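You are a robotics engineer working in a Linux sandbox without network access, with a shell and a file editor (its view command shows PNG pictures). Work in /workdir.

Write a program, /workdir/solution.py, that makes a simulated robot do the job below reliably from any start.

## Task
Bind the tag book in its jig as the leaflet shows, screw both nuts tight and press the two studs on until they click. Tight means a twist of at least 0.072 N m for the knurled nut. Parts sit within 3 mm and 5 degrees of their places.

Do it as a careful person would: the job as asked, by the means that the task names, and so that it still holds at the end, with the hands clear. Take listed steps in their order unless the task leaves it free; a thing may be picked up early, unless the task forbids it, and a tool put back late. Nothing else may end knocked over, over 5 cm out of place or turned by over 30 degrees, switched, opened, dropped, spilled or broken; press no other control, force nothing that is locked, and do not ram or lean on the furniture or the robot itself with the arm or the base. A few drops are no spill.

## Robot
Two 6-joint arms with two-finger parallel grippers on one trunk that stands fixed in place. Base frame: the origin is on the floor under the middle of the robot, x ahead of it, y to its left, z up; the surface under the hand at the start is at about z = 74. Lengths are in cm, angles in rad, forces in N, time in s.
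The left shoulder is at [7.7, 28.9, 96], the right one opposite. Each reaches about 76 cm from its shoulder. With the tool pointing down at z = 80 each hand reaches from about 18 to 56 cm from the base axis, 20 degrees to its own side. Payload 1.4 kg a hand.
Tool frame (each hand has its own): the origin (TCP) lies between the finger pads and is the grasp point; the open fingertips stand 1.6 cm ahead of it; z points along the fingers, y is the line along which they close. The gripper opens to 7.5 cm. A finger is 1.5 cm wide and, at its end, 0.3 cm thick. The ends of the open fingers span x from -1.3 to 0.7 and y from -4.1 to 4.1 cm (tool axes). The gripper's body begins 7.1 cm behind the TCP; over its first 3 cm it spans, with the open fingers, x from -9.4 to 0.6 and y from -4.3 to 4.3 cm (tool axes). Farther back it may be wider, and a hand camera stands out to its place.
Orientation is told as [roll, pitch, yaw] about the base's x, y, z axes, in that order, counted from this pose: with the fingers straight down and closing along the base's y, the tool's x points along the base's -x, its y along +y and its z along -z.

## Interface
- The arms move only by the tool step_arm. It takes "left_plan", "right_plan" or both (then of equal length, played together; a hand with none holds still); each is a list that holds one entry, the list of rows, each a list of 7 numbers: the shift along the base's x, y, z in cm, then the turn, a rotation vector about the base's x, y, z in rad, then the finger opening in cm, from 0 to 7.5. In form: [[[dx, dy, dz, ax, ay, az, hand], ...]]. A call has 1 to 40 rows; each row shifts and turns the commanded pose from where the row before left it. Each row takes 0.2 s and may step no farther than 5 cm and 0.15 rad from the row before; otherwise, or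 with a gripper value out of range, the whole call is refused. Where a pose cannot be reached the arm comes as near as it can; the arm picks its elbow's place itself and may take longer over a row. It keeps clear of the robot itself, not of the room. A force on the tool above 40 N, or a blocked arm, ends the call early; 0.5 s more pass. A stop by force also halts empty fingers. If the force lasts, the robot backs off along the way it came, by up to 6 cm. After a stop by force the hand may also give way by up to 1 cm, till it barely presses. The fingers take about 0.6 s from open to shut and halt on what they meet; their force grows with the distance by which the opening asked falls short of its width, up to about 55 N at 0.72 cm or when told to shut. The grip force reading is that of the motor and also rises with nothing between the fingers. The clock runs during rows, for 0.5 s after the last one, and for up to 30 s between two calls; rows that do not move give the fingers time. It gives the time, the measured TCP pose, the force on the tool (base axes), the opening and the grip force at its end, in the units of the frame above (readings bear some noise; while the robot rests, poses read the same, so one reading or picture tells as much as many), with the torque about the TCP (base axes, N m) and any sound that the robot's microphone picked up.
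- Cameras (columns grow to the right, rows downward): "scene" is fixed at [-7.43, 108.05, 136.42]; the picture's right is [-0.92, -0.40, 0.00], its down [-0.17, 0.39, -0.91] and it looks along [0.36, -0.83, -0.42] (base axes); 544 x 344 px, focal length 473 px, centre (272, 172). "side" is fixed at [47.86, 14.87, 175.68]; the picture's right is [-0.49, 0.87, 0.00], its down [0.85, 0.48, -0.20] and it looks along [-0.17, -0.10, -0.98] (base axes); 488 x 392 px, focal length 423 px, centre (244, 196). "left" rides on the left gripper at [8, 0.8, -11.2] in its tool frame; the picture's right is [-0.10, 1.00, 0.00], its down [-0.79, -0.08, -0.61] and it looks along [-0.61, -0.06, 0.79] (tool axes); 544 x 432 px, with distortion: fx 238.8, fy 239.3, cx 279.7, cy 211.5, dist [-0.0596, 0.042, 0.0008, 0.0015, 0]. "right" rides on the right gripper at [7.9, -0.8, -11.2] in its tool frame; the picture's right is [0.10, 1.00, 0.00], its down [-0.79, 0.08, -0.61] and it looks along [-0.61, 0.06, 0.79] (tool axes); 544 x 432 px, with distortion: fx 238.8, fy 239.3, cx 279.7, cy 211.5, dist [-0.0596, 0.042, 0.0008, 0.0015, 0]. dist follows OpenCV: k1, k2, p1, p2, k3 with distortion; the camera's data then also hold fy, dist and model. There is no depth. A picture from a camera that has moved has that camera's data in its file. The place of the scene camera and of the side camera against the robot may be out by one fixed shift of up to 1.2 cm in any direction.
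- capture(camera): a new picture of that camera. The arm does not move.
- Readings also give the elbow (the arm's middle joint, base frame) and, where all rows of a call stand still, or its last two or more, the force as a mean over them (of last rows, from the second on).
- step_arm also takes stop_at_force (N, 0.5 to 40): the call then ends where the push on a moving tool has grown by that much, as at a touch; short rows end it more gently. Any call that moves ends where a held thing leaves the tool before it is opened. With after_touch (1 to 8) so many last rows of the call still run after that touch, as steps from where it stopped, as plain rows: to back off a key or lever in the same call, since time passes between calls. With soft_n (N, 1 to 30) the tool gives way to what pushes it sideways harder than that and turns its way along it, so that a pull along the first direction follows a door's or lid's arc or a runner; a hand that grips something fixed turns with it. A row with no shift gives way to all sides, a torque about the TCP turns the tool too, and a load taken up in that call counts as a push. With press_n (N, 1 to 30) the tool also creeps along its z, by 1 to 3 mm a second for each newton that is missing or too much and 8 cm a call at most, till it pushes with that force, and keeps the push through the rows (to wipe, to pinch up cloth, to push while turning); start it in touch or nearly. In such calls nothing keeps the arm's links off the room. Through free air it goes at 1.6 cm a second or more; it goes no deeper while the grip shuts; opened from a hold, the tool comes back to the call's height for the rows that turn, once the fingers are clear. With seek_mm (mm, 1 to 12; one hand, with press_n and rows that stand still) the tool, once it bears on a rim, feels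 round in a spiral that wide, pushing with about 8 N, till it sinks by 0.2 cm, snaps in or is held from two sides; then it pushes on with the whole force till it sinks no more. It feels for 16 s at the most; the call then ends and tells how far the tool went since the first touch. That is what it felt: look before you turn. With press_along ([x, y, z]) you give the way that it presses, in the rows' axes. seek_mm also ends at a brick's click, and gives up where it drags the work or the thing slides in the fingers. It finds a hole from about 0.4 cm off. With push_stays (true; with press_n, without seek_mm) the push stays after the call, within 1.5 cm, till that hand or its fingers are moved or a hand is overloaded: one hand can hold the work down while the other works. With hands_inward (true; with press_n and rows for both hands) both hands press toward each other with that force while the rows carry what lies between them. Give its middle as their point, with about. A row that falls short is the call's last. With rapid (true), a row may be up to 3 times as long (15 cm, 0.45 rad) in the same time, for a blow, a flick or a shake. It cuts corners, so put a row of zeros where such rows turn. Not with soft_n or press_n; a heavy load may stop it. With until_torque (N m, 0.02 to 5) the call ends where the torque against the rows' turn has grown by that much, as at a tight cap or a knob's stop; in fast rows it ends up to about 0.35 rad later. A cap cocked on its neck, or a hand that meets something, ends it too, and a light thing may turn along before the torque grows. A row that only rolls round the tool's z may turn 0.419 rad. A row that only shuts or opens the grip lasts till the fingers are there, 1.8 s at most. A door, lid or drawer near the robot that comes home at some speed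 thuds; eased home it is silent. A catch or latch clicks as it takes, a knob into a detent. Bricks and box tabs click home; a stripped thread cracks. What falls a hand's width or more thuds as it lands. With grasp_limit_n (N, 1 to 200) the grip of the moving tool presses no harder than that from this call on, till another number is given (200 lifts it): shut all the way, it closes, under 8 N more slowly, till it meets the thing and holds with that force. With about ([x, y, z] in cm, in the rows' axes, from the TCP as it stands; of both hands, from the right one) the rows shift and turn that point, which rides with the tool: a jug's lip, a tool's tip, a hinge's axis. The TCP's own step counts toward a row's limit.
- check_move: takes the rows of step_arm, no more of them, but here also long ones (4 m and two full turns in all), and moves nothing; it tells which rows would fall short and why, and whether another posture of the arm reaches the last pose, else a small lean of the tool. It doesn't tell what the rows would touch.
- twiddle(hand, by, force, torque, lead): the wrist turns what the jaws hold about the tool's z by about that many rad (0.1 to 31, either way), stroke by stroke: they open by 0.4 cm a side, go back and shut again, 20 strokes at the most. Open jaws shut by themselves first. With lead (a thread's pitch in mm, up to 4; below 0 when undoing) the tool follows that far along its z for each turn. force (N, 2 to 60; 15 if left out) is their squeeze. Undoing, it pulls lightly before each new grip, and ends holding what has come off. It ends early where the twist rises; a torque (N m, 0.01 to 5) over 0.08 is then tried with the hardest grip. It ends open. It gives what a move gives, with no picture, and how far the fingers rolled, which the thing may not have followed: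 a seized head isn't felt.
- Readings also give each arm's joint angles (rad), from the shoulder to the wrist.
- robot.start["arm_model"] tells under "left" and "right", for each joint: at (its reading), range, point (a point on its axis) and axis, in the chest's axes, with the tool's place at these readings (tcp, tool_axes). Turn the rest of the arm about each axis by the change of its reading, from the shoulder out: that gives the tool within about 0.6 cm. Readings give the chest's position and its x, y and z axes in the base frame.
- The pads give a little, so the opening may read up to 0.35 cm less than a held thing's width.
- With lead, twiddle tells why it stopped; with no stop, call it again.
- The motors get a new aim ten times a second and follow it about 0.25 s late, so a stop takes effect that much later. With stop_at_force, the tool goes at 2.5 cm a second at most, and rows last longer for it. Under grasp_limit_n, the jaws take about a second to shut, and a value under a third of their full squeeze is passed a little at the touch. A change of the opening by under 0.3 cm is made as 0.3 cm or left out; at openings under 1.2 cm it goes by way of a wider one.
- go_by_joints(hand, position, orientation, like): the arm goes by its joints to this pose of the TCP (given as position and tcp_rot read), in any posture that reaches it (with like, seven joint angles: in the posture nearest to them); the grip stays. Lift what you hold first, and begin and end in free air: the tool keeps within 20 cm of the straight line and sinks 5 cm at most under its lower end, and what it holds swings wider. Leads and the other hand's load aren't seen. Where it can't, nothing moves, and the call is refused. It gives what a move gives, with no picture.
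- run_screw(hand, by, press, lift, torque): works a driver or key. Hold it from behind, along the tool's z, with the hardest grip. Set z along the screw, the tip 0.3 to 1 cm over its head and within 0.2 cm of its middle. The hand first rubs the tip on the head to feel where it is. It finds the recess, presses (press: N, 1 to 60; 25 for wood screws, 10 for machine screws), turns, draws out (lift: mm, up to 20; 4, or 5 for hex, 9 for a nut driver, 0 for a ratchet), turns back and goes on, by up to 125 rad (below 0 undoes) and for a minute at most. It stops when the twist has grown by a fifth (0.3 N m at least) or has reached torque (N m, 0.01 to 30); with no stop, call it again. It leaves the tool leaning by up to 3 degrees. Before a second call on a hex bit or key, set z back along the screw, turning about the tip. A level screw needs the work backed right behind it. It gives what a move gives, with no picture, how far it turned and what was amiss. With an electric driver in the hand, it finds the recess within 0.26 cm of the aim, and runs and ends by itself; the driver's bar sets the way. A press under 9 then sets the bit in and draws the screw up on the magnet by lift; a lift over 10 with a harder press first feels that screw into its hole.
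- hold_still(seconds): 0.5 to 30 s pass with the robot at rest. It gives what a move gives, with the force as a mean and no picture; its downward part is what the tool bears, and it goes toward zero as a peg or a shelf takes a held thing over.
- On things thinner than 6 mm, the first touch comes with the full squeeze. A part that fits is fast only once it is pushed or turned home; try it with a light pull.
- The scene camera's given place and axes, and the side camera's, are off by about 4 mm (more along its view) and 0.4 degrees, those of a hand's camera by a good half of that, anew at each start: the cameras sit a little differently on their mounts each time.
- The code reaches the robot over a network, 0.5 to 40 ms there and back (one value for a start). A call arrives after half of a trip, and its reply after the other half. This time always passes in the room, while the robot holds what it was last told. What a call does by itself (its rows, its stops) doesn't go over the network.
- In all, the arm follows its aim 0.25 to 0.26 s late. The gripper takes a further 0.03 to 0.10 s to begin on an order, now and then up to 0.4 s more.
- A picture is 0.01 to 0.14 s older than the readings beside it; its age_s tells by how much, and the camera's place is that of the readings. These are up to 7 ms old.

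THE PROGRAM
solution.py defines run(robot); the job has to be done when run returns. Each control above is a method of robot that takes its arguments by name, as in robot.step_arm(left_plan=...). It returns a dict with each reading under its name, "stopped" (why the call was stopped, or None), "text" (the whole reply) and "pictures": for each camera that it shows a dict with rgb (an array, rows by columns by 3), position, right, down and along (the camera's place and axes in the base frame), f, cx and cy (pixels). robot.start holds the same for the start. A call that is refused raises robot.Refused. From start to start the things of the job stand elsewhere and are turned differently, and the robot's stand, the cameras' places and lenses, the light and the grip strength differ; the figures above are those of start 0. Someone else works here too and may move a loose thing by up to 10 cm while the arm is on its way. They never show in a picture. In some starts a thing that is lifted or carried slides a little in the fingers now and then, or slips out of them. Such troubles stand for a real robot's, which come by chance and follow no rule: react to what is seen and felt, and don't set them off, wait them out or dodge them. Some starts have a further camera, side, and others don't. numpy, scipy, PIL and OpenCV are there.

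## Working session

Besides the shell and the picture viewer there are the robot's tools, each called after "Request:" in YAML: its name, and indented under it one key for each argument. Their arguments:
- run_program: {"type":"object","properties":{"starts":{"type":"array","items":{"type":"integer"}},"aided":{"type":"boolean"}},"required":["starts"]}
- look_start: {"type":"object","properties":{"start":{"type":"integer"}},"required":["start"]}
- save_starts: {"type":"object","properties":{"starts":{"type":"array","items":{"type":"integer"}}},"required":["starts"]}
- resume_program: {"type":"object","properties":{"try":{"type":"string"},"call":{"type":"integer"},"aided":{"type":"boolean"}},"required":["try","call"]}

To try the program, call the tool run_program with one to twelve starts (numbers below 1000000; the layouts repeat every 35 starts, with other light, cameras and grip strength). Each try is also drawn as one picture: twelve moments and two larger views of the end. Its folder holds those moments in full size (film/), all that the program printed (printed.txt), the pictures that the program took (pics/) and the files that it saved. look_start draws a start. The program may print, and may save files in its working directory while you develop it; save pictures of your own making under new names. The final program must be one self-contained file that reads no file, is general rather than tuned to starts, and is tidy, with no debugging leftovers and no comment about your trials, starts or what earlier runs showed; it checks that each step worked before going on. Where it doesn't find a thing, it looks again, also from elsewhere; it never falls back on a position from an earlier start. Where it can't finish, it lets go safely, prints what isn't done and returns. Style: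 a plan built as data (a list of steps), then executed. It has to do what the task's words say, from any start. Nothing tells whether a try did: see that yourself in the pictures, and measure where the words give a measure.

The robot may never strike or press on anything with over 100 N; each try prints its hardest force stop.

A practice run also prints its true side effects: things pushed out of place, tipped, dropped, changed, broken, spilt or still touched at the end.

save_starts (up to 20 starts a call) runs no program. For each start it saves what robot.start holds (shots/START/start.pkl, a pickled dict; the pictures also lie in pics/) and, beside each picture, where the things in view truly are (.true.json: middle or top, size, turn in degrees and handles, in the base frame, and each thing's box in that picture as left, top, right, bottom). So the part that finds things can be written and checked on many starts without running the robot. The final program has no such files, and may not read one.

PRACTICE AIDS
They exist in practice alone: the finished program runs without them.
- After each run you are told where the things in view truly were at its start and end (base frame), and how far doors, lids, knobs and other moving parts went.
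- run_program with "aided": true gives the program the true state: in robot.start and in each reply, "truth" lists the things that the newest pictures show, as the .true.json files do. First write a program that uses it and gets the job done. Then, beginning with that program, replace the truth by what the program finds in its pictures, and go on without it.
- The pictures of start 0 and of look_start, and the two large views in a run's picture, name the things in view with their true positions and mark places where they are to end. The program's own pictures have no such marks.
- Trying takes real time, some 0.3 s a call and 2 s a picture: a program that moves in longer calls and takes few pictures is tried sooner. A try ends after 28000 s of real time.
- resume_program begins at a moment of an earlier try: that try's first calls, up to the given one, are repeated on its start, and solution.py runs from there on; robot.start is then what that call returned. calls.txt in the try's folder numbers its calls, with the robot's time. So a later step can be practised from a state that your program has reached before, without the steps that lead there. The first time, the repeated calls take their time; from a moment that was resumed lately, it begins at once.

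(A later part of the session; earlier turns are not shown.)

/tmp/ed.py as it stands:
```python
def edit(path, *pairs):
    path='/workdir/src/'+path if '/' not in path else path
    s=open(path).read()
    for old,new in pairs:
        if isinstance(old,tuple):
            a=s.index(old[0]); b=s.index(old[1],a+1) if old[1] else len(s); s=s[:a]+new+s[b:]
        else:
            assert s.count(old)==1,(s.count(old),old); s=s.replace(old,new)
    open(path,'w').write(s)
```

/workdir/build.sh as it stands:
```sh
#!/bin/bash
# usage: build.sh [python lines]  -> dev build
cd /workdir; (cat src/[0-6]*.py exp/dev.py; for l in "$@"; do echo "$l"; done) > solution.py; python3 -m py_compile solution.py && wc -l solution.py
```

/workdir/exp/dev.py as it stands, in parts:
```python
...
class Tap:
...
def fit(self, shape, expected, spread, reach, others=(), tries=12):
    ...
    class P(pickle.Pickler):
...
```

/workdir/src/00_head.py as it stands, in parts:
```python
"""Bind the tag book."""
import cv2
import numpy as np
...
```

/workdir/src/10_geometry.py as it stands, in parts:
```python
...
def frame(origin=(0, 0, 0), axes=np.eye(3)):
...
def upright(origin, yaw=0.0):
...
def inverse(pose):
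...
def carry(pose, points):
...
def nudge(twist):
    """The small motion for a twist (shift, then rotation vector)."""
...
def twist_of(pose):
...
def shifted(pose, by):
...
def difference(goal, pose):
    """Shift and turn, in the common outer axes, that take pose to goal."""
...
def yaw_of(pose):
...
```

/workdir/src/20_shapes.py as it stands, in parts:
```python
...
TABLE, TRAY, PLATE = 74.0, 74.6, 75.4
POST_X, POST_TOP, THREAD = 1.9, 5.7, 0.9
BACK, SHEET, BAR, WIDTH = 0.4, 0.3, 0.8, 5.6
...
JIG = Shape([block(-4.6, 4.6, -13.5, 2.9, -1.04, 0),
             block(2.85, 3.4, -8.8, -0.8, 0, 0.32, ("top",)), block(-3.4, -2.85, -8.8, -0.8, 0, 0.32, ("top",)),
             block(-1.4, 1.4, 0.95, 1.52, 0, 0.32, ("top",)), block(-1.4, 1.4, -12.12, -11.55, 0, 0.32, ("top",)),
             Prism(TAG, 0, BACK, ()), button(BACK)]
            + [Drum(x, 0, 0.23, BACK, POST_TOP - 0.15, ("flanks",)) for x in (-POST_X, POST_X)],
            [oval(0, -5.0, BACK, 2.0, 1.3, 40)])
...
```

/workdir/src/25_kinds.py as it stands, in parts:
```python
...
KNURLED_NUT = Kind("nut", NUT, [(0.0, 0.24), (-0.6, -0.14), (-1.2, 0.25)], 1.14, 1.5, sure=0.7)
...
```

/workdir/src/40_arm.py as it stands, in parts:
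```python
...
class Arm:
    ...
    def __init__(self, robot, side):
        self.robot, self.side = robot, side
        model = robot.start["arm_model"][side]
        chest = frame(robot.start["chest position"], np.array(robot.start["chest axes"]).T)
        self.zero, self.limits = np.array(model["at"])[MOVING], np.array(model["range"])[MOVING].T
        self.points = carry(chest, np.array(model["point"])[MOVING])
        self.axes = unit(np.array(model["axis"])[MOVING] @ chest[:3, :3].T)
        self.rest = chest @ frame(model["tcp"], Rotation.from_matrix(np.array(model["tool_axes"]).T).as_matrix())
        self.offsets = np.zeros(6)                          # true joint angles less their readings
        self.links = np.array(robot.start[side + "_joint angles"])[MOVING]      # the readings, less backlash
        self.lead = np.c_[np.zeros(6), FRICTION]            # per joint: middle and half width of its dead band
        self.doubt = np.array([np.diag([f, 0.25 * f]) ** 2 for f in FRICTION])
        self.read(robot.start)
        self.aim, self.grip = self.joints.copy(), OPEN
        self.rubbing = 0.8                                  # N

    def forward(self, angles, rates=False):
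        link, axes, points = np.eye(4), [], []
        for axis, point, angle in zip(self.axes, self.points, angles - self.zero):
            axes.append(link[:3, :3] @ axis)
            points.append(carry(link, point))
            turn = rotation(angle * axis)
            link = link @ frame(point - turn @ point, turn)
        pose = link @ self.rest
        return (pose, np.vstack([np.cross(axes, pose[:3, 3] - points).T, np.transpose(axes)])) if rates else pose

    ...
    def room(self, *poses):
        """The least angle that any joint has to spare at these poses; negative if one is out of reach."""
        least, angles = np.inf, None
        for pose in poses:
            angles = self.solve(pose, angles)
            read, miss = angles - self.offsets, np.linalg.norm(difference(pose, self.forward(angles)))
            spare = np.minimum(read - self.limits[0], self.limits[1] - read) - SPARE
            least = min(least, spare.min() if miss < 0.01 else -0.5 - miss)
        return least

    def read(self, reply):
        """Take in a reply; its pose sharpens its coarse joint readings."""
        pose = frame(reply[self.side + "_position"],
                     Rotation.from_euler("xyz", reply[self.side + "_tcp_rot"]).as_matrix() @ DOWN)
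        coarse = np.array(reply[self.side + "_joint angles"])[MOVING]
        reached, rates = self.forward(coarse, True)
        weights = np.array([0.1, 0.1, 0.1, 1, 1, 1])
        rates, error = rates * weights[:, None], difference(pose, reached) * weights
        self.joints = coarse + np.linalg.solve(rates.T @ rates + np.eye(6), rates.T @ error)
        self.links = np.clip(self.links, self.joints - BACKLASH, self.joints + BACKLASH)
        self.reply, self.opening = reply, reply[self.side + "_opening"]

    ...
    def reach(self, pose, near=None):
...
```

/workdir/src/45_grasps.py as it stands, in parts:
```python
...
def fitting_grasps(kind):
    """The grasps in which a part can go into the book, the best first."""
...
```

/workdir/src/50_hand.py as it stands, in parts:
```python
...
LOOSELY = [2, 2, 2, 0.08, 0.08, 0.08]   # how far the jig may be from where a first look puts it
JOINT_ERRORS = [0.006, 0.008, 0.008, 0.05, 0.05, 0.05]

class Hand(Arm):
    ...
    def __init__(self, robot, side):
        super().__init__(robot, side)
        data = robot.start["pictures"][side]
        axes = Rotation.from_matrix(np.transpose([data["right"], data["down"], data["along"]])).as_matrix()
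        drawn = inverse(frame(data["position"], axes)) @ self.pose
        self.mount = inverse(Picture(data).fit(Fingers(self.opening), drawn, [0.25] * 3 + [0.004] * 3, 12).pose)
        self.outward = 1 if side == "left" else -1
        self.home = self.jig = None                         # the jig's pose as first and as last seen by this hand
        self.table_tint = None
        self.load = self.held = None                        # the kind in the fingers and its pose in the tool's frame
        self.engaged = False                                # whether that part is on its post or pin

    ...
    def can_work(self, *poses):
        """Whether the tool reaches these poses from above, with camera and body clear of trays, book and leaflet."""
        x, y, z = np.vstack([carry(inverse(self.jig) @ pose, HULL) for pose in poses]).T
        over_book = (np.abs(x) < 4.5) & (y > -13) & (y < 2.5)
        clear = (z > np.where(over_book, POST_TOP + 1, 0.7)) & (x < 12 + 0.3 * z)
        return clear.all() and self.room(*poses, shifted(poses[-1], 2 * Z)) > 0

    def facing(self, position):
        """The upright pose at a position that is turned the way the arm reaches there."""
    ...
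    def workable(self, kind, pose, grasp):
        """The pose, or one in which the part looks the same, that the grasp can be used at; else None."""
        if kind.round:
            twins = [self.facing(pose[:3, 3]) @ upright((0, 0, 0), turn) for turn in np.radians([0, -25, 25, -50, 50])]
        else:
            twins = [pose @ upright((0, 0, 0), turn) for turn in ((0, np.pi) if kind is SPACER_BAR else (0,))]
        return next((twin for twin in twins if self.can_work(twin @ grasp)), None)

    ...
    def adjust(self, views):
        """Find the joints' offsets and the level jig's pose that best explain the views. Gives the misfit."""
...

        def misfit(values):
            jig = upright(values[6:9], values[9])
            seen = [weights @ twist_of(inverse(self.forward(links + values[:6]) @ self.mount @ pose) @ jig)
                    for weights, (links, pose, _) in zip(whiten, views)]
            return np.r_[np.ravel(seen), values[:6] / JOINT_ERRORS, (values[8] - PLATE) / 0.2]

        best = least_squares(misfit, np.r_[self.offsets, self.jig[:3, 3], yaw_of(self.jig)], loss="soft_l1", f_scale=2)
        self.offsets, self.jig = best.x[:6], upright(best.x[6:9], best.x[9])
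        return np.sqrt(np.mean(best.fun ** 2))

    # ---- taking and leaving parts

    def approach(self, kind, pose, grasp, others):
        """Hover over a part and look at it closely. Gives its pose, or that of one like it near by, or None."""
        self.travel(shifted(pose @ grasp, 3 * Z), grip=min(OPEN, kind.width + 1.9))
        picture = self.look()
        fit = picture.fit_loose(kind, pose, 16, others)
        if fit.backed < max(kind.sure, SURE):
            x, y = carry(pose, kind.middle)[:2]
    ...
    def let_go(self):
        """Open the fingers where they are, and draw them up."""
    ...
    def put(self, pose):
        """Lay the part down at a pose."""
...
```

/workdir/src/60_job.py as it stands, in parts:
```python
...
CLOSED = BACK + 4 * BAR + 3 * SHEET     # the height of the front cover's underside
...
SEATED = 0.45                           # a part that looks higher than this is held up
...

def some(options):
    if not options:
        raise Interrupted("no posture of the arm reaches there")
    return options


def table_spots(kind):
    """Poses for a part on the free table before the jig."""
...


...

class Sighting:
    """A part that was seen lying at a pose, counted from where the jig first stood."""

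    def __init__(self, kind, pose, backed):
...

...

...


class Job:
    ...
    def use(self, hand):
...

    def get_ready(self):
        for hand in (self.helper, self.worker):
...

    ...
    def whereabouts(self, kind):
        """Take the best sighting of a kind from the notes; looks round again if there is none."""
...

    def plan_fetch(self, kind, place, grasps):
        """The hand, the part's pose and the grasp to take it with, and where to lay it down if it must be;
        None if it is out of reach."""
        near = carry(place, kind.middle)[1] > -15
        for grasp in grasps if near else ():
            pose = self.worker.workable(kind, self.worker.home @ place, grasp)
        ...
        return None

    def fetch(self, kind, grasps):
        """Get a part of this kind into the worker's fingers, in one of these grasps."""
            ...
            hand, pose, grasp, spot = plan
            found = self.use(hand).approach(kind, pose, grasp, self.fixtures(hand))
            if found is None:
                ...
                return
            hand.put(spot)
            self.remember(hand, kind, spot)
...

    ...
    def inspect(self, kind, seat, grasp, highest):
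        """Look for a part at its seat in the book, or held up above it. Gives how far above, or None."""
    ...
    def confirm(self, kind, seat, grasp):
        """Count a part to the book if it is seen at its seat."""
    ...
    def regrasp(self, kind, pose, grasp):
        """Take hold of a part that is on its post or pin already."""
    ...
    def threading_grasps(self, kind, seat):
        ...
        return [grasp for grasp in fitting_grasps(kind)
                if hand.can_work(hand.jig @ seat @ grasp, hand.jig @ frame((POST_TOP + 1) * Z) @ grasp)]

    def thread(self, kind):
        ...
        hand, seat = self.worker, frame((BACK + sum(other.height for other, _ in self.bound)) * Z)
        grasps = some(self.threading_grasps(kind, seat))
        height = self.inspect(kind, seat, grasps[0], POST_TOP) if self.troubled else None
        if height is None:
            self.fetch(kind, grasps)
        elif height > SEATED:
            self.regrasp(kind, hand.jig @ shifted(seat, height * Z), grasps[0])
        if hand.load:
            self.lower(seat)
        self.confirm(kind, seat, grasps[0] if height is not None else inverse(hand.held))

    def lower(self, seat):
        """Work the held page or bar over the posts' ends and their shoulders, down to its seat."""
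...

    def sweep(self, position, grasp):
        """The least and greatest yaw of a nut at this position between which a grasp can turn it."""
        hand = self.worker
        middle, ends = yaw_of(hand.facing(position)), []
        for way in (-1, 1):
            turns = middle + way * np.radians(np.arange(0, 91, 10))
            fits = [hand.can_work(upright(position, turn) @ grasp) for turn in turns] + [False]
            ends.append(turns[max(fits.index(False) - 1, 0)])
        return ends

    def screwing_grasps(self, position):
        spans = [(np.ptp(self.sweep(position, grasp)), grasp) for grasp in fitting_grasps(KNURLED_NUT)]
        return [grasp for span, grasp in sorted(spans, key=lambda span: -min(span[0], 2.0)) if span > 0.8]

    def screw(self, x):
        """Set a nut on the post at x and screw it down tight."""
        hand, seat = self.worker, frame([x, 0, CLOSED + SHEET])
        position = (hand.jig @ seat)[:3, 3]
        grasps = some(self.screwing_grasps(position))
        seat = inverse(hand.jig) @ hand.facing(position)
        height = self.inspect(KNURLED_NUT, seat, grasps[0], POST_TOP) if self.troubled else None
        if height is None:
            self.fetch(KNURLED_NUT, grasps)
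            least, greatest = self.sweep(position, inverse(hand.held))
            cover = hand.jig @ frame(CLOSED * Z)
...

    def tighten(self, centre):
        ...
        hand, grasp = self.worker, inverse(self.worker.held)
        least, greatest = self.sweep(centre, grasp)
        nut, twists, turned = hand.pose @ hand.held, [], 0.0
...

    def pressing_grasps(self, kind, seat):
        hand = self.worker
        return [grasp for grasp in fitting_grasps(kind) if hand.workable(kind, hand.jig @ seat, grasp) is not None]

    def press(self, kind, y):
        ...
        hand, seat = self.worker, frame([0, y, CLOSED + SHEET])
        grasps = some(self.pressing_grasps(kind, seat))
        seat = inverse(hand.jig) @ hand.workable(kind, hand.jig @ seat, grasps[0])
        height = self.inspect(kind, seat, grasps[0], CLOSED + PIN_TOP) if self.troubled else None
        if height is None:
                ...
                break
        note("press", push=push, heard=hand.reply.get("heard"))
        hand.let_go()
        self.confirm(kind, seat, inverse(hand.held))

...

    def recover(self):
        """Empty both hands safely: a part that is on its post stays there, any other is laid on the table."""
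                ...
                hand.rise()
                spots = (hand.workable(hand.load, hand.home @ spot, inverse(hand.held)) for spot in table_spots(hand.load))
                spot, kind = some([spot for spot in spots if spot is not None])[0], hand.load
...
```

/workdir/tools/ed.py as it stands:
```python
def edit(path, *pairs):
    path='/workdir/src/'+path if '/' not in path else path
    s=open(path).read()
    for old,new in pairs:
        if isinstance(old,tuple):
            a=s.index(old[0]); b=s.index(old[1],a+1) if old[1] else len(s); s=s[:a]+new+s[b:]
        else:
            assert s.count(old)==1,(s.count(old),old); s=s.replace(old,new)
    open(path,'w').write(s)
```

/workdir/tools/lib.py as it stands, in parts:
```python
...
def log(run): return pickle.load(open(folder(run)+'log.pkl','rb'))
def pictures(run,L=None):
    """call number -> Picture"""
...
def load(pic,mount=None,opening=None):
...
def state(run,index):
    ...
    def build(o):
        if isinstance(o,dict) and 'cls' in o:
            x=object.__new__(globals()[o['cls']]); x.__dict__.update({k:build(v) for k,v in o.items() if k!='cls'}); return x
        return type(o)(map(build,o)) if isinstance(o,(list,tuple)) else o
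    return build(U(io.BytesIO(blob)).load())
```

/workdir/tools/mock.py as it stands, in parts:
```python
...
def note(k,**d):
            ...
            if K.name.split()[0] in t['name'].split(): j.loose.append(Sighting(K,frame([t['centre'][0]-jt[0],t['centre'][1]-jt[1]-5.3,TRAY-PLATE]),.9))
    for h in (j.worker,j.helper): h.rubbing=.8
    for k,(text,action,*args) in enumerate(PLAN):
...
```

```bash
cd /workdir/tools; cat > k3.py <<'E'
from lib import *
np.set_printoptions(precision=1)
def views(r,side):
    L=log(r); calls={e['n']:e for e in L if e['kind']=='call'}; looks={e['n']:e for e in L if e['kind']=='look'}; j=state(r,1); h=j.worker if side=='left' else j.helper
    st=[e for e in L if e['kind']=='start'][0]['r']; jt=[t for t in st['truth'] if t['name']=='back cover'][0]['centre']; J=frame([jt[0],jt[1]+5.3,75.4]); V=[]
    for e in L:
        if e['kind']=='fit' and e['shape']=='JIG' and e['backed']>.78 and looks[e['n']]['side']==side and e['n']<290 and not (V and V[-1][0]==e['n']):
            m=e['n']-1
            while side+'_position' not in calls[m]['r']: m-=1
            h.read(calls[m]['r']); V.append((e['n'],h.joints.copy(),J@inverse(e['pose'])@inverse(e['mount']),e['by'][-1]))
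    return h,V
def model(h,q,x,kind):
    if kind=='joints': return h.forward(q+x[:6])
    if kind=='tool': return h.forward(q)@nudge(np.r_[x[:3]*10,x[3:6]])
    if kind=='ori': return frame(h.forward(q)[:3,3]+x[:3]*10,h.forward(q+np.r_[0,0,0,x[3:6]])[:3,:3])
    if kind=='both': return h.forward(q+x[:6])@nudge(np.r_[x[6:9]*10,x[9:12]])
if __name__=='__main__':
  for r in sys.argv[1:]:
    h,V=views(r,'left'); w=np.array([1 if v[3] in('calibrate','fit_loose') else .4 for v in V])
    for kind in('joints','tool','ori','both'):
        def f(x): return np.r_[np.ravel([difference(v[2],model(h,v[1],x,kind))*[10,10,10,200,200,200]*k for v,k in zip(V,w)]),x*3]
        b=least_squares(f,np.zeros(12)); R=np.array([difference(v[2],model(h,v[1],b.x,kind)) for v in V])*[10,10,10,1e3,1e3,1e3]
        print(r,kind.ljust(6),'cost %5.1f'%b.cost,'rms',np.sqrt((R**2).mean(0)),(b.x[:12 if kind=='both' else 6]*1e3).round().astype(int).tolist())
E
python3 k3.py 023:{0,2,3,16,32}
```

```text
023:0 joints cost  13.4 rms [1.3 1.5 0.5 3.4 6.6 2.1] [-12, -26, 37, -28, -34, 26]
023:0 tool   cost  83.3 rms [ 0.9  1.   0.8 15.7 17.5  5.1] [15, -21, -25, 15, -22, -35]
023:0 ori    cost  16.2 rms [1.1 1.8 0.7 3.3 6.  2.4] [-28, 2, 19, -19, -31, 38]
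023:0 both   cost   6.0 rms [0.7 0.9 0.5 3.2 5.5 2.4] [-10, -23, 26, -20, -30, 16, 23, -8, 9, 4, -1, -12]
023:2 joints cost 165.1 rms [ 3.9  5.3  2.8  8.3 17.5  4.4] [6, -63, 112, -81, -5, 10]
023:2 tool   cost 237.5 rms [ 6.8  2.4  0.7 34.9 30.3  6.5] [14, -36, -25, 13, -23, 4]
023:2 ori    cost  32.3 rms [1.1 4.1 1.  4.6 2.  3. ] [-52, -25, 20, -49, -6, 4]
023:2 both   cost  84.6 rms [ 3.5  1.6  2.  10.8 10.9  4.6] [12, -61, 167, -143, -1, 10, -1, -14, -158, 4, -3, -3]
023:3 joints cost 256096.5 rms [ 93.9  38.1  37.7 123.7 454.2 785.2] [-36, 694, -1177, 229, -129, -463]
023:3 tool   cost 268017.3 rms [105.7  73.5  42.5  57.6 315.2 792.6] [-774, -363, 113, 94, 12, 519]
023:3 ori    cost 266342.2 rms [123.9  59.    3.1  96.9 130.2 822.4] [778, -333, -5, 151, -110, -558]
023:3 both   cost 236101.2 rms [ 81.7  85.7  65.  142.1 373.1 794.7] [-12, 800, -1119, 189, -111, -198, -710, -228, -843, 44, 74, 298]
023:16 joints cost  21.7 rms [1.  1.8 1.  4.  4.7 3.3] [-4, -17, 35, -23, -9, 15]
023:16 tool   cost  24.5 rms [0.9 1.1 0.5 6.3 7.9 3.9] [20, -9, 1, 5, -7, -18]
023:16 ori    cost  15.1 rms [1.2 1.5 0.6 3.8 3.5 3.4] [-16, 11, -7, -10, -8, 19]
023:16 both   cost  16.2 rms [0.9 1.1 0.8 3.7 4.3 3.5] [-4, -12, 9, -4, -7, 10, 27, -13, 33, 2, 0, -5]
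023:32 joints cost  10.2 rms [1.2 0.8 0.7 2.  3.9 2.6] [12, -2, 3, -6, 22, -41]
023:32 tool   cost  36.1 rms [ 1.6  1.1  0.7 11.8  7.   2.4] [-5, 9, 4, -15, 1, 52]
023:32 ori    cost  14.5 rms [1.7 1.1 0.7 2.2 3.8 2.5] [7, -8, -1, -5, 20, -52]
023:32 both   cost   8.8 rms [1.  0.8 0.7 1.9 4.2 2.4] [12, -3, 2, -6, 20, -23, 8, 11, 5, -3, 2, 18]
```

```bash
cd /workdir/tools; python3 - <<'E'
s=open('k3.py').read()
s=s.replace("e['backed']>.78 and","e['backed']>.78 and e['by'][-1]!='fit_loose' and")
s=s.replace("""    return h,V
""","""        if e['kind']=='fit' and e['shape'] in('SPACER','PAGE') and e['by'][-1]=='take_hold' and e['backed']>.85 and looks[e['n']]['side']==side and e['n']<290:
            m=e['n']-1
            while side+'_position' not in calls[m]['r']: m-=1
            h.read(calls[m]['r']); mid=np.array([0,0,.4] if e['shape']=='SPACER' else [0,-5.3,.53]); est=e['camera']@e['pose']; c=carry(est,mid)
            t=min(calls[e['n']]['r']['truth'],key=lambda t:np.linalg.norm(t['centre']-c)+9*(('spacer' if e['shape']=='SPACER' else 'page') not in t['name']))
            y=np.radians(t['yaw']+90); y+=np.pi*np.round((yaw_of(est)-y)/np.pi)
            V.append((e['n'],h.joints.copy(),upright(t['centre'],y)@frame(-mid)@inverse(e['pose'])@inverse(e['mount']),'part'))
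    return h,V
""")
s=s.replace("*[10,10,10,200,200,200]*k","*([10,10,10,200,200,200] if v[3]!='part' else [10,10,10,50,50,50])*k").replace("('calibrate','fit_loose')","('calibrate','part')").replace("('joints','tool','ori','both')","('joints','ori')").replace("for v in V])*[10","for v in V if v[3]!='part'])*[10")
open('k3.py','w').write(s)
E
python3 k3.py 023:{0,2,3,16,18,19,32}
```

```text
023:0 joints cost  50.6 rms [1.9 1.2 0.6 3.8 5.9 2.2] [-15, -16, 19, -16, -33, 23]
023:0 ori    cost  31.7 rms [1.2 1.3 0.6 3.3 6.  2.8] [-14, 13, 21, -19, -31, 37]
023:2 joints cost 180.9 rms [ 5.6  4.2  1.1 10.6 24.3  5.1] [4, -34, 58, -46, -4, 5]
023:2 ori    cost  43.1 rms [1.4 3.3 0.7 4.8 2.  3.1] [-40, -10, 26, -48, -5, 4]
023:3 joints cost  66.8 rms [1.6 1.3 0.9 4.1 4.  2.4] [-20, 11, -15, 20, -45, -1]
023:3 ori    cost 101.2 rms [2.  1.7 2.2 3.1 3.6 2.1] [5, 48, 15, 6, -40, 17]
023:16 joints cost  41.6 rms [1.5 1.6 0.8 5.3 6.4 4. ] [-5, -3, 7, -5, -8, 13]
023:16 ori    cost  29.9 rms [1.  1.4 0.7 3.2 3.5 3.7] [-9, 12, -2, -9, -7, 18]
023:18 joints cost  62.6 rms [1.2 1.6 0.8 6.4 4.3 2.4] [-6, 6, -7, 15, -1, -31]
023:18 ori    cost  71.5 rms [1.3 1.4 0.8 5.9 3.9 2.7] [16, 36, -17, 11, 3, -25]
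023:19 joints cost  33.0 rms [1.1 1.5 0.8 2.7 5.3 3.9] [3, -18, 24, -20, 11, 7]
023:19 ori    cost  28.7 rms [0.9 1.4 0.6 2.7 5.5 3.8] [-11, 6, 18, -14, 10, 3]
023:32 joints cost  26.0 rms [1.  0.9 0.7 1.7 4.2 3.2] [11, 1, -2, -3, 21, -43]
023:32 ori    cost  25.7 rms [1.3 1.  0.7 1.7 4.  2.3] [22, -13, -1, -4, 20, -52]
```

```bash
cd /workdir/tools; python3 - <<'E'
s=open('k3.py').read()
s=s.replace("    if kind=='both'","""    if kind=='j+base': return shifted(h.forward(q+x[:6]),x[6:9]*10)
    if kind=='j+tool': return h.forward(q+x[:6])@frame(x[6:9]*10)
    if kind=='o+j': return frame(h.forward(q+np.r_[x[:3],0,0,0])[:3,3]+x[6:9]*10,h.forward(q+x[:6])[:3,:3])
    if kind=='both'""").replace("('joints','ori')","('j+base','j+tool','o+j')").replace("12 if kind=='both' else 6","9")
open('k3.py','w').write(s)
E
python3 k3.py 023:{0,2,3,16,18,19,32}
```

```text
023:0 j+base cost  15.0 rms [1.  1.1 0.6 3.3 5.9 2.8] [-3, -10, 6, -13, -32, 34, -15, 59, -10]
023:0 j+tool cost  14.7 rms [1.  1.  0.7 3.3 6.  2.5] [-10, -16, 10, -9, -33, 27, 42, -5, 9]
023:0 o+j    cost  16.9 rms [0.9 1.5 0.6 3.8 6.  3.3] [9, 3, -7, -17, -29, 46, -21, 51, 19]
023:2 j+base cost  15.3 rms [1.3 1.  0.8 5.4 4.2 4.3] [13, 56, -77, -31, -4, 18, -169, 124, 91]
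023:2 j+tool cost 132.3 rms [ 8.   3.6  0.9 11.2 16.6  6.6] [1, -55, 100, -73, -2, 0, 13, -53, 1]
023:2 o+j    cost  24.0 rms [1.9 1.7 1.2 6.3 3.6 4.9] [13, 79, -95, -36, -1, 17, -119, 97, 176]
023:3 j+base cost  29.8 rms [1.1 1.3 0.9 3.4 3.5 1.9] [-9, 15, -23, 17, -43, 10, -3, 62, 0]
023:3 j+tool cost  44.3 rms [1.4 1.4 1.3 4.1 4.1 1.9] [-16, 16, -13, 14, -44, 0, -9, -10, -36]
023:3 o+j    cost  91.1 rms [2.  1.5 2.6 3.2 3.5 2.4] [3, 29, -24, 1, -39, 20, -7, 68, 94]
023:16 j+base cost  31.9 rms [1.1 1.2 0.6 3.5 4.7 4. ] [-5, 8, -4, -8, -9, 13, -26, 19, 18]
023:16 j+tool cost  33.7 rms [1.2 1.4 0.7 3.9 5.7 4.1] [-3, -1, 4, -6, -8, 14, 16, -3, -8]
023:16 o+j    cost  23.9 rms [1.2 1.4 0.7 3.2 3.5 3.7] [1, 15, -6, -18, -6, 19, -4, 12, 47]
023:18 j+base cost  48.1 rms [1.3 1.4 0.8 6.  3.6 2.4] [3, -4, 7, 12, 3, -23, 49, 24, -12]
023:18 j+tool cost  50.9 rms [1.4 1.4 1.1 6.  3.5 2.4] [0, 15, -1, 1, 2, -26, -14, 25, -57]
023:18 o+j    cost  53.1 rms [1.7 1.3 1.  5.9 3.5 2.5] [4, 8, 8, -5, 4, -21, 58, 34, 43]
023:19 j+base cost  21.0 rms [1.  1.5 0.7 3.  5.2 4.2] [11, -10, 9, -15, 11, 14, -24, 37, -6]
023:19 j+tool cost  15.6 rms [0.5 1.  0.8 2.8 5.3 4.2] [7, -19, 11, -8, 11, 10, 38, -6, 24]
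023:19 o+j    cost  20.8 rms [1.1 1.6 0.7 2.8 5.3 4. ] [6, 1, -8, -9, 11, 9, -30, 34, 2]
023:32 j+base cost  20.5 rms [1.  0.9 0.7 1.7 4.1 2.9] [9, -10, 6, 0, 22, -44, 15, -20, -19]
023:32 j+tool cost  22.1 rms [1.  1.2 0.7 1.8 4.1 2.7] [13, -3, 6, -8, 22, -40, -7, 16, -1]
023:32 o+j    cost  24.0 rms [1.2 0.9 0.6 1.5 4.  2.4] [4, -5, 4, -4, 21, -49, 38, -3, -10]
```

```bash
cd /workdir && python3 - <<'E'
import sys; sys.path.insert(0,'/workdir/tools')
from ed import edit
edit('40_arm.py',
('''less their readings
''','''less their readings
        self.shift = np.zeros(3)                            # what is then left of the error in the tool's place
'''),
('link, axes, points = np.eye(4), [], []','link, axes, points = frame(self.shift), [], []'),
('pose = frame(reply[self.side + "_position"],','pose = frame(reply[self.side + "_position"] + self.shift,'))
edit('50_hand.py',
('self.offsets = np.zeros(6)\n','self.offsets, self.shift = np.zeros(6), np.zeros(3)\n'),
('JOINT_ERRORS = [0.006, 0.008, 0.008, 0.05, 0.05, 0.05]','JOINT_ERRORS = [0.012, 0.025, 0.03, 0.04, 0.04, 0.05]'),
(('        def misfit(values):','    # ---- taking and leaving'),'''        def misfit(values):
            offsets, self.shift, jig = values[:6], values[6:9], upright([*values[9:11], PLATE], values[11])
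            errors = [offsets / JOINT_ERRORS, self.shift / 1.5]
            for weights, (links, pose, _) in zip(whiten, views):
                tool = self.forward(links + offsets)
                errors.append(weights @ twist_of(inverse(tool @ self.mount @ pose) @ jig))
                errors.append((difference(tool, self.forward(links))[:3] + self.shift) / PLACE_ERROR)
            return np.concatenate(errors)

        best = least_squares(misfit, np.r_[self.offsets, self.shift, self.jig[:2, 3], yaw_of(self.jig)],
                             loss="soft_l1", f_scale=2)
        self.offsets, self.shift, self.jig = best.x[:6], best.x[6:9], upright([*best.x[9:11], PLATE], best.x[11])
        return np.sqrt(np.mean(best.fun ** 2))

'''),
('JOINT_ERRORS = [','PLACE_ERROR = 0.5                       # of the tool\'s place as it is read\nJOINT_ERRORS = ['))
edit('/workdir/tools/lib.py',("; return x\n","; x.__dict__.setdefault('shift',np.zeros(3)); return x\n"))
E
cd tools; cat > k4.py <<'E'
from k3 import *
import lib
D=[]
for r in '0 2 3 16 18 19 32'.split():
    r='023:'+r; h,V=views(r,'left'); L=log(r); pics=pictures(r,L); calls={e['n']:e for e in L if e['kind']=='call'}; C=[]
    for lk in [e for e in L if e['kind']=='look' and e['side']=='left' and e['by'] in('find_jig','calibrate')]:
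        e=max((e for e in L if e['kind']=='fit' and e['n']==lk['n']),key=lambda e:e['backed']*e['count']); P=load(pics[e['n']],e['mount'],e['opening']); f=P.fit(JIG,e['pose'],LOOSELY,5,tries=12)
        h.read(calls[e['n']-1]['r']); C.append((h.joints.copy(),f.pose,f.information))
    D.append((r,h,V,C,h.offsets.copy(),h.home))
for name,je,pe in (('old',0,0),('a',[.012,.025,.03,.04,.04,.05],.5),('b',[.012,.012,.015,.04,.04,.05],.5),('c',[.012,.025,.03,.04,.04,.05],.3),('d',[.02,.04,.05,.04,.04,.05],.5)):
    out=[]; lib.JOINT_ERRORS,lib.PLACE_ERROR=je,pe; ms=[]
    for r,h,V,C,off,home in D:
        h.offsets,h.shift,h.jig=off,np.zeros(3),home
        if je: ms.append(h.adjust(C))
        E=np.array([difference(v[2],h.forward(v[1]+h.offsets)) for v in V])*[10,10,10,1e3,1e3,1e3]; m=np.array([v[3] in('inspect','line_up') for v in V]); p=np.array([v[3]=='part' for v in V]); c=E[~p].mean(0)
        out.append(np.r_[np.linalg.norm(c[:3]),np.sqrt(((E[~p]-c)[:,:3]**2).sum(1).mean()),np.sqrt(((E[p]-c)[:,:3]**2).sum(1).mean()),np.sqrt((E[p][:,2]**2).mean()),np.sqrt((E[m][:,3:5]**2).sum(1).mean())])
    print(name,'abs, book scatter, trays, tray z, tilt',np.mean(out,0),'worst',np.max(out,0),np.round(ms,1))
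E
python3 k4.py
```

```text
old abs, book scatter, trays, tray z, tilt [8.5 1.7 3.2 2.7 9.4] worst [17.1  2.1  3.5  4.2 14.1] []
a abs, book scatter, trays, tray z, tilt [2.9 1.7 2.9 1.4 7.3] worst [5.5 2.  3.9 1.9 9.4] [0.6 1.  0.9 0.8 0.9 0.8 0.7]
b abs, book scatter, trays, tray z, tilt [2.9 1.7 3.3 1.3 7.3] worst [5.3 2.  4.7 1.9 9.6] [0.6 1.  0.9 0.8 0.9 0.8 0.7]
c abs, book scatter, trays, tray z, tilt [2.9 1.7 2.9 1.4 7.2] worst [5.4 2.  3.8 1.9 9.3] [0.6 1.  0.9 0.8 0.9 0.8 0.7]
d abs, book scatter, trays, tray z, tilt [3.  1.7 2.9 1.5 7.2] worst [5.7 2.  3.9 2.3 9.4] [0.6 0.9 0.9 0.8 0.9 0.7 0.7]
```

```bash
cd /workdir && python3 - <<'E'
import sys; sys.path.insert(0,'/workdir/tools')
from ed import edit
edit('40_arm.py',
('''            read, miss = angles - self.offsets, np.linalg.norm(difference(pose, self.forward(angles)))
''','''            read, miss = angles - self.offsets, np.linalg.norm(difference(pose, self.forward(angles)))
'''),
('least = min(least, spare.min() if miss < 0.01 else -0.5 - miss)','least = min(least, spare.min() if miss < 0.005 else -0.17 - miss)'),
('''        """The least angle that any joint has to spare at these poses; negative if one is out of reach."""''',
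'''        """The least angle that any joint has to spare at these poses; under -0.17 the tool falls short of one."""'''))
edit('50_hand.py',
('self.room(*poses, shifted(poses[-1], 2 * Z)) > 0','self.room(*poses) > -self.strain'),
('if self.can_work(twin @ grasp)), None)','if self.can_work(twin @ grasp, shifted(twin @ grasp, 1.5 * Z))), None)'),
('''        self.table_tint = None
''','''        self.table_tint = None
        self.strain = 0.0                                   # how far plans may eat into the joints' spare room
'''))
edit('60_job.py',
(('def some(options):','def table_spots'),''),
('''    def get_ready(self):''','''    def easiest(self, planner, *arguments):
        """What a planner gives with the least strain on the arms' reach that will do."""
        for strain in (0, 0.16, 0.25, 0.33):
            self.worker.strain = self.helper.strain = strain
            plan = planner(*arguments)
            if plan:
                return plan
        raise OutOfReach("no posture of the arms reaches there")

    def get_ready(self):'''),
('class Sighting:','''class OutOfReach(Interrupted):
    """No posture of the arms serves."""


class Sighting:'''),
('def plan_fetch(self, kind, place, grasps):','def plan_fetch(self, kind, place, usable):'),
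('        near = carry(place, kind.middle)[1] > -15\n','        near, grasps = carry(place, kind.middle)[1] > -15, usable()\n'),
(('    def fetch(','            found = self.use(hand)'),'''    def fetch(self, kind, usable):
        """Get a part of this kind into the worker's fingers, in one of the grasps that usable lists."""
        for _ in range(8):
            try:
                hand, pose, grasp, spot = self.easiest(self.plan_fetch, kind, self.whereabouts(kind), usable)
            except OutOfReach:
                continue
'''),
('''        grasps = some(self.threading_grasps(kind, seat))
        height = self.inspect(kind, seat, grasps[0], POST_TOP) if self.troubled else None
        if height is None:
            self.fetch(kind, grasps)
        elif height > SEATED:
            self.regrasp(kind, hand.jig @ shifted(seat, height * Z), grasps[0])
        if hand.load:
            self.lower(seat)
        self.confirm(kind, seat, grasps[0] if height is not None else inverse(hand.held))
''','''        usable = partial(self.threading_grasps, kind, seat)
        grasp = self.easiest(usable)[0]
        height = self.inspect(kind, seat, grasp, POST_TOP) if self.troubled else None
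        if height is None:
            self.fetch(kind, usable)
        elif height > SEATED:
            self.regrasp(kind, hand.jig @ shifted(seat, height * Z), grasp)
        if hand.load:
            grasp = inverse(hand.held)
            self.lower(seat)
        self.confirm(kind, seat, grasp)
'''),
('hand.jig @ frame((POST_TOP + 1) * Z) @ grasp','hand.jig @ frame((POST_TOP + 0.6) * Z) @ grasp'),
(('    def sweep(','        seat = inverse(hand.jig) @ hand.facing'),'''    def sweep(self, position, grasp):
        """The least and greatest yaw of a nut at this position between which a grasp can turn it, if wide enough."""
        hand = self.worker
        middle, ends = yaw_of(hand.facing(position)), []
        for way in (-1, 1):
            turns = middle + way * np.radians(np.arange(0, 91, 10))
            ends += list(takewhile(lambda turn: hand.can_work(upright(position + Z / 2, turn) @ grasp), turns))[-1:]
        return ends if ends and np.ptp(ends) > 0.8 else None

    def screwing_grasps(self, position):
        sweeps = [(self.sweep(position, grasp), grasp) for grasp in fitting_grasps(KNURLED_NUT)]
        spans = [(min(np.ptp(ends), 2.0), grasp) for ends, grasp in sweeps if ends]
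        return [grasp for _, grasp in sorted(spans, key=lambda span: -span[0])]

    def screw(self, x):
        """Set a nut on the post at x and screw it down tight."""
        hand, seat = self.worker, frame([x, 0, CLOSED + SHEET])
        position = (hand.jig @ seat)[:3, 3]
        grasps = self.easiest(self.screwing_grasps, position)
'''),
('''            self.fetch(KNURLED_NUT, grasps)
            least, greatest = self.sweep(position, inverse(hand.held))''','''            self.fetch(KNURLED_NUT, lambda: grasps)
            least, greatest = self.easiest(self.sweep, position, inverse(hand.held))'''),
('least, greatest = self.sweep(centre, grasp)','least, greatest = self.easiest(self.sweep, centre, grasp)'),
('''        grasps = some(self.pressing_grasps(kind, seat))
        seat = inverse(hand.jig) @ hand.workable(kind, hand.jig @ seat, grasps[0])
''','''        grasps = self.easiest(self.pressing_grasps, kind, seat)
        seat = inverse(hand.jig) @ hand.facing((hand.jig @ seat)[:3, 3])
'''),
('if hand.workable(kind, hand.jig @ seat, grasp) is not None]','if hand.can_work(*(pose @ grasp for pose in poses))]'),
('''    def pressing_grasps(self, kind, seat):
        hand = self.worker
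''','''    def pressing_grasps(self, kind, seat):
        hand = self.worker
        poses = [hand.facing((hand.jig @ seat)[:3, 3] + height * Z) for height in (0, 2.5)]
'''),
('''            self.fetch(kind, grasps)
            cover = hand.jig @ frame(CLOSED * Z)
            yaw = yaw_of(hand.workable(kind, hand.jig @ seat, inverse(hand.held))) - yaw_of(cover)
''','''            self.fetch(kind, lambda: grasps)
            cover, yaw = hand.jig @ frame(CLOSED * Z), yaw_of(seat)
'''),
('''        note("press", push=push, heard=hand.reply.get("heard"))
        hand.let_go()
''','''        note("press", push=push, heard=hand.reply.get("heard"))
        hand.let_go()
'''),
(('                spots = (hand.workable(hand.load','                hand.put(spot)'),'''                spot, kind = self.easiest(self.free_spots, hand)[0], hand.load
'''),
('''    def recover(self):''','''    def free_spots(self, hand):
        spots = [hand.workable(hand.load, hand.home @ spot, inverse(hand.held)) for spot in table_spots(hand.load)]
        return [spot for spot in spots if spot is not None]

    def recover(self):'''))
edit('00_head.py',('import cv2','from functools import partial\nfrom itertools import takewhile\n\nimport cv2'))
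edit('/workdir/tools/mock.py',("h.rubbing=.8","h.rubbing=.8; h.strain=0"))
E
cd tools; python3 mock.py 1 023:{0,2,3,18} 2>&1 | grep -v "trouble\|drift" | cut -c1-200 | uniq -c | tail -40; sed -n '/def tighten/,/# ---- studs/p' ../src/60_job.py | head -3
```

```text
      1 While trying to thread the fourth spacer bar: no spacer bar is to be seen
      1 023:0 ['23', '23', '24', '44', '44', '24', '53', '42', '165', '186', '22', '42'] rows 6001 cpu 8
      1 023:2 ['44', '29', '26', '41', '27', '26', '42', '40', '277', '204', '21', '43'] rows 6446 cpu 14
      1 023:3 ['23', '26', '26', '42', '43', '23', '44', '42', '278', '204', '23', '44'] rows 6442 cpu 11
      1 023:18 ['44', '25', '23', '45', '42', '23', '24', '42', '237', '257', '22', '43'] rows 6518 cpu 9
    def tighten(self, centre):
        """Turn the nut down stroke by stroke. Each begins with a short, firm turn that tells the nut's twist."""
        hand, grasp = self.worker, inverse(self.worker.held)
```

```bash
cd /workdir && ./build.sh
```

```text
1547 solution.py
```

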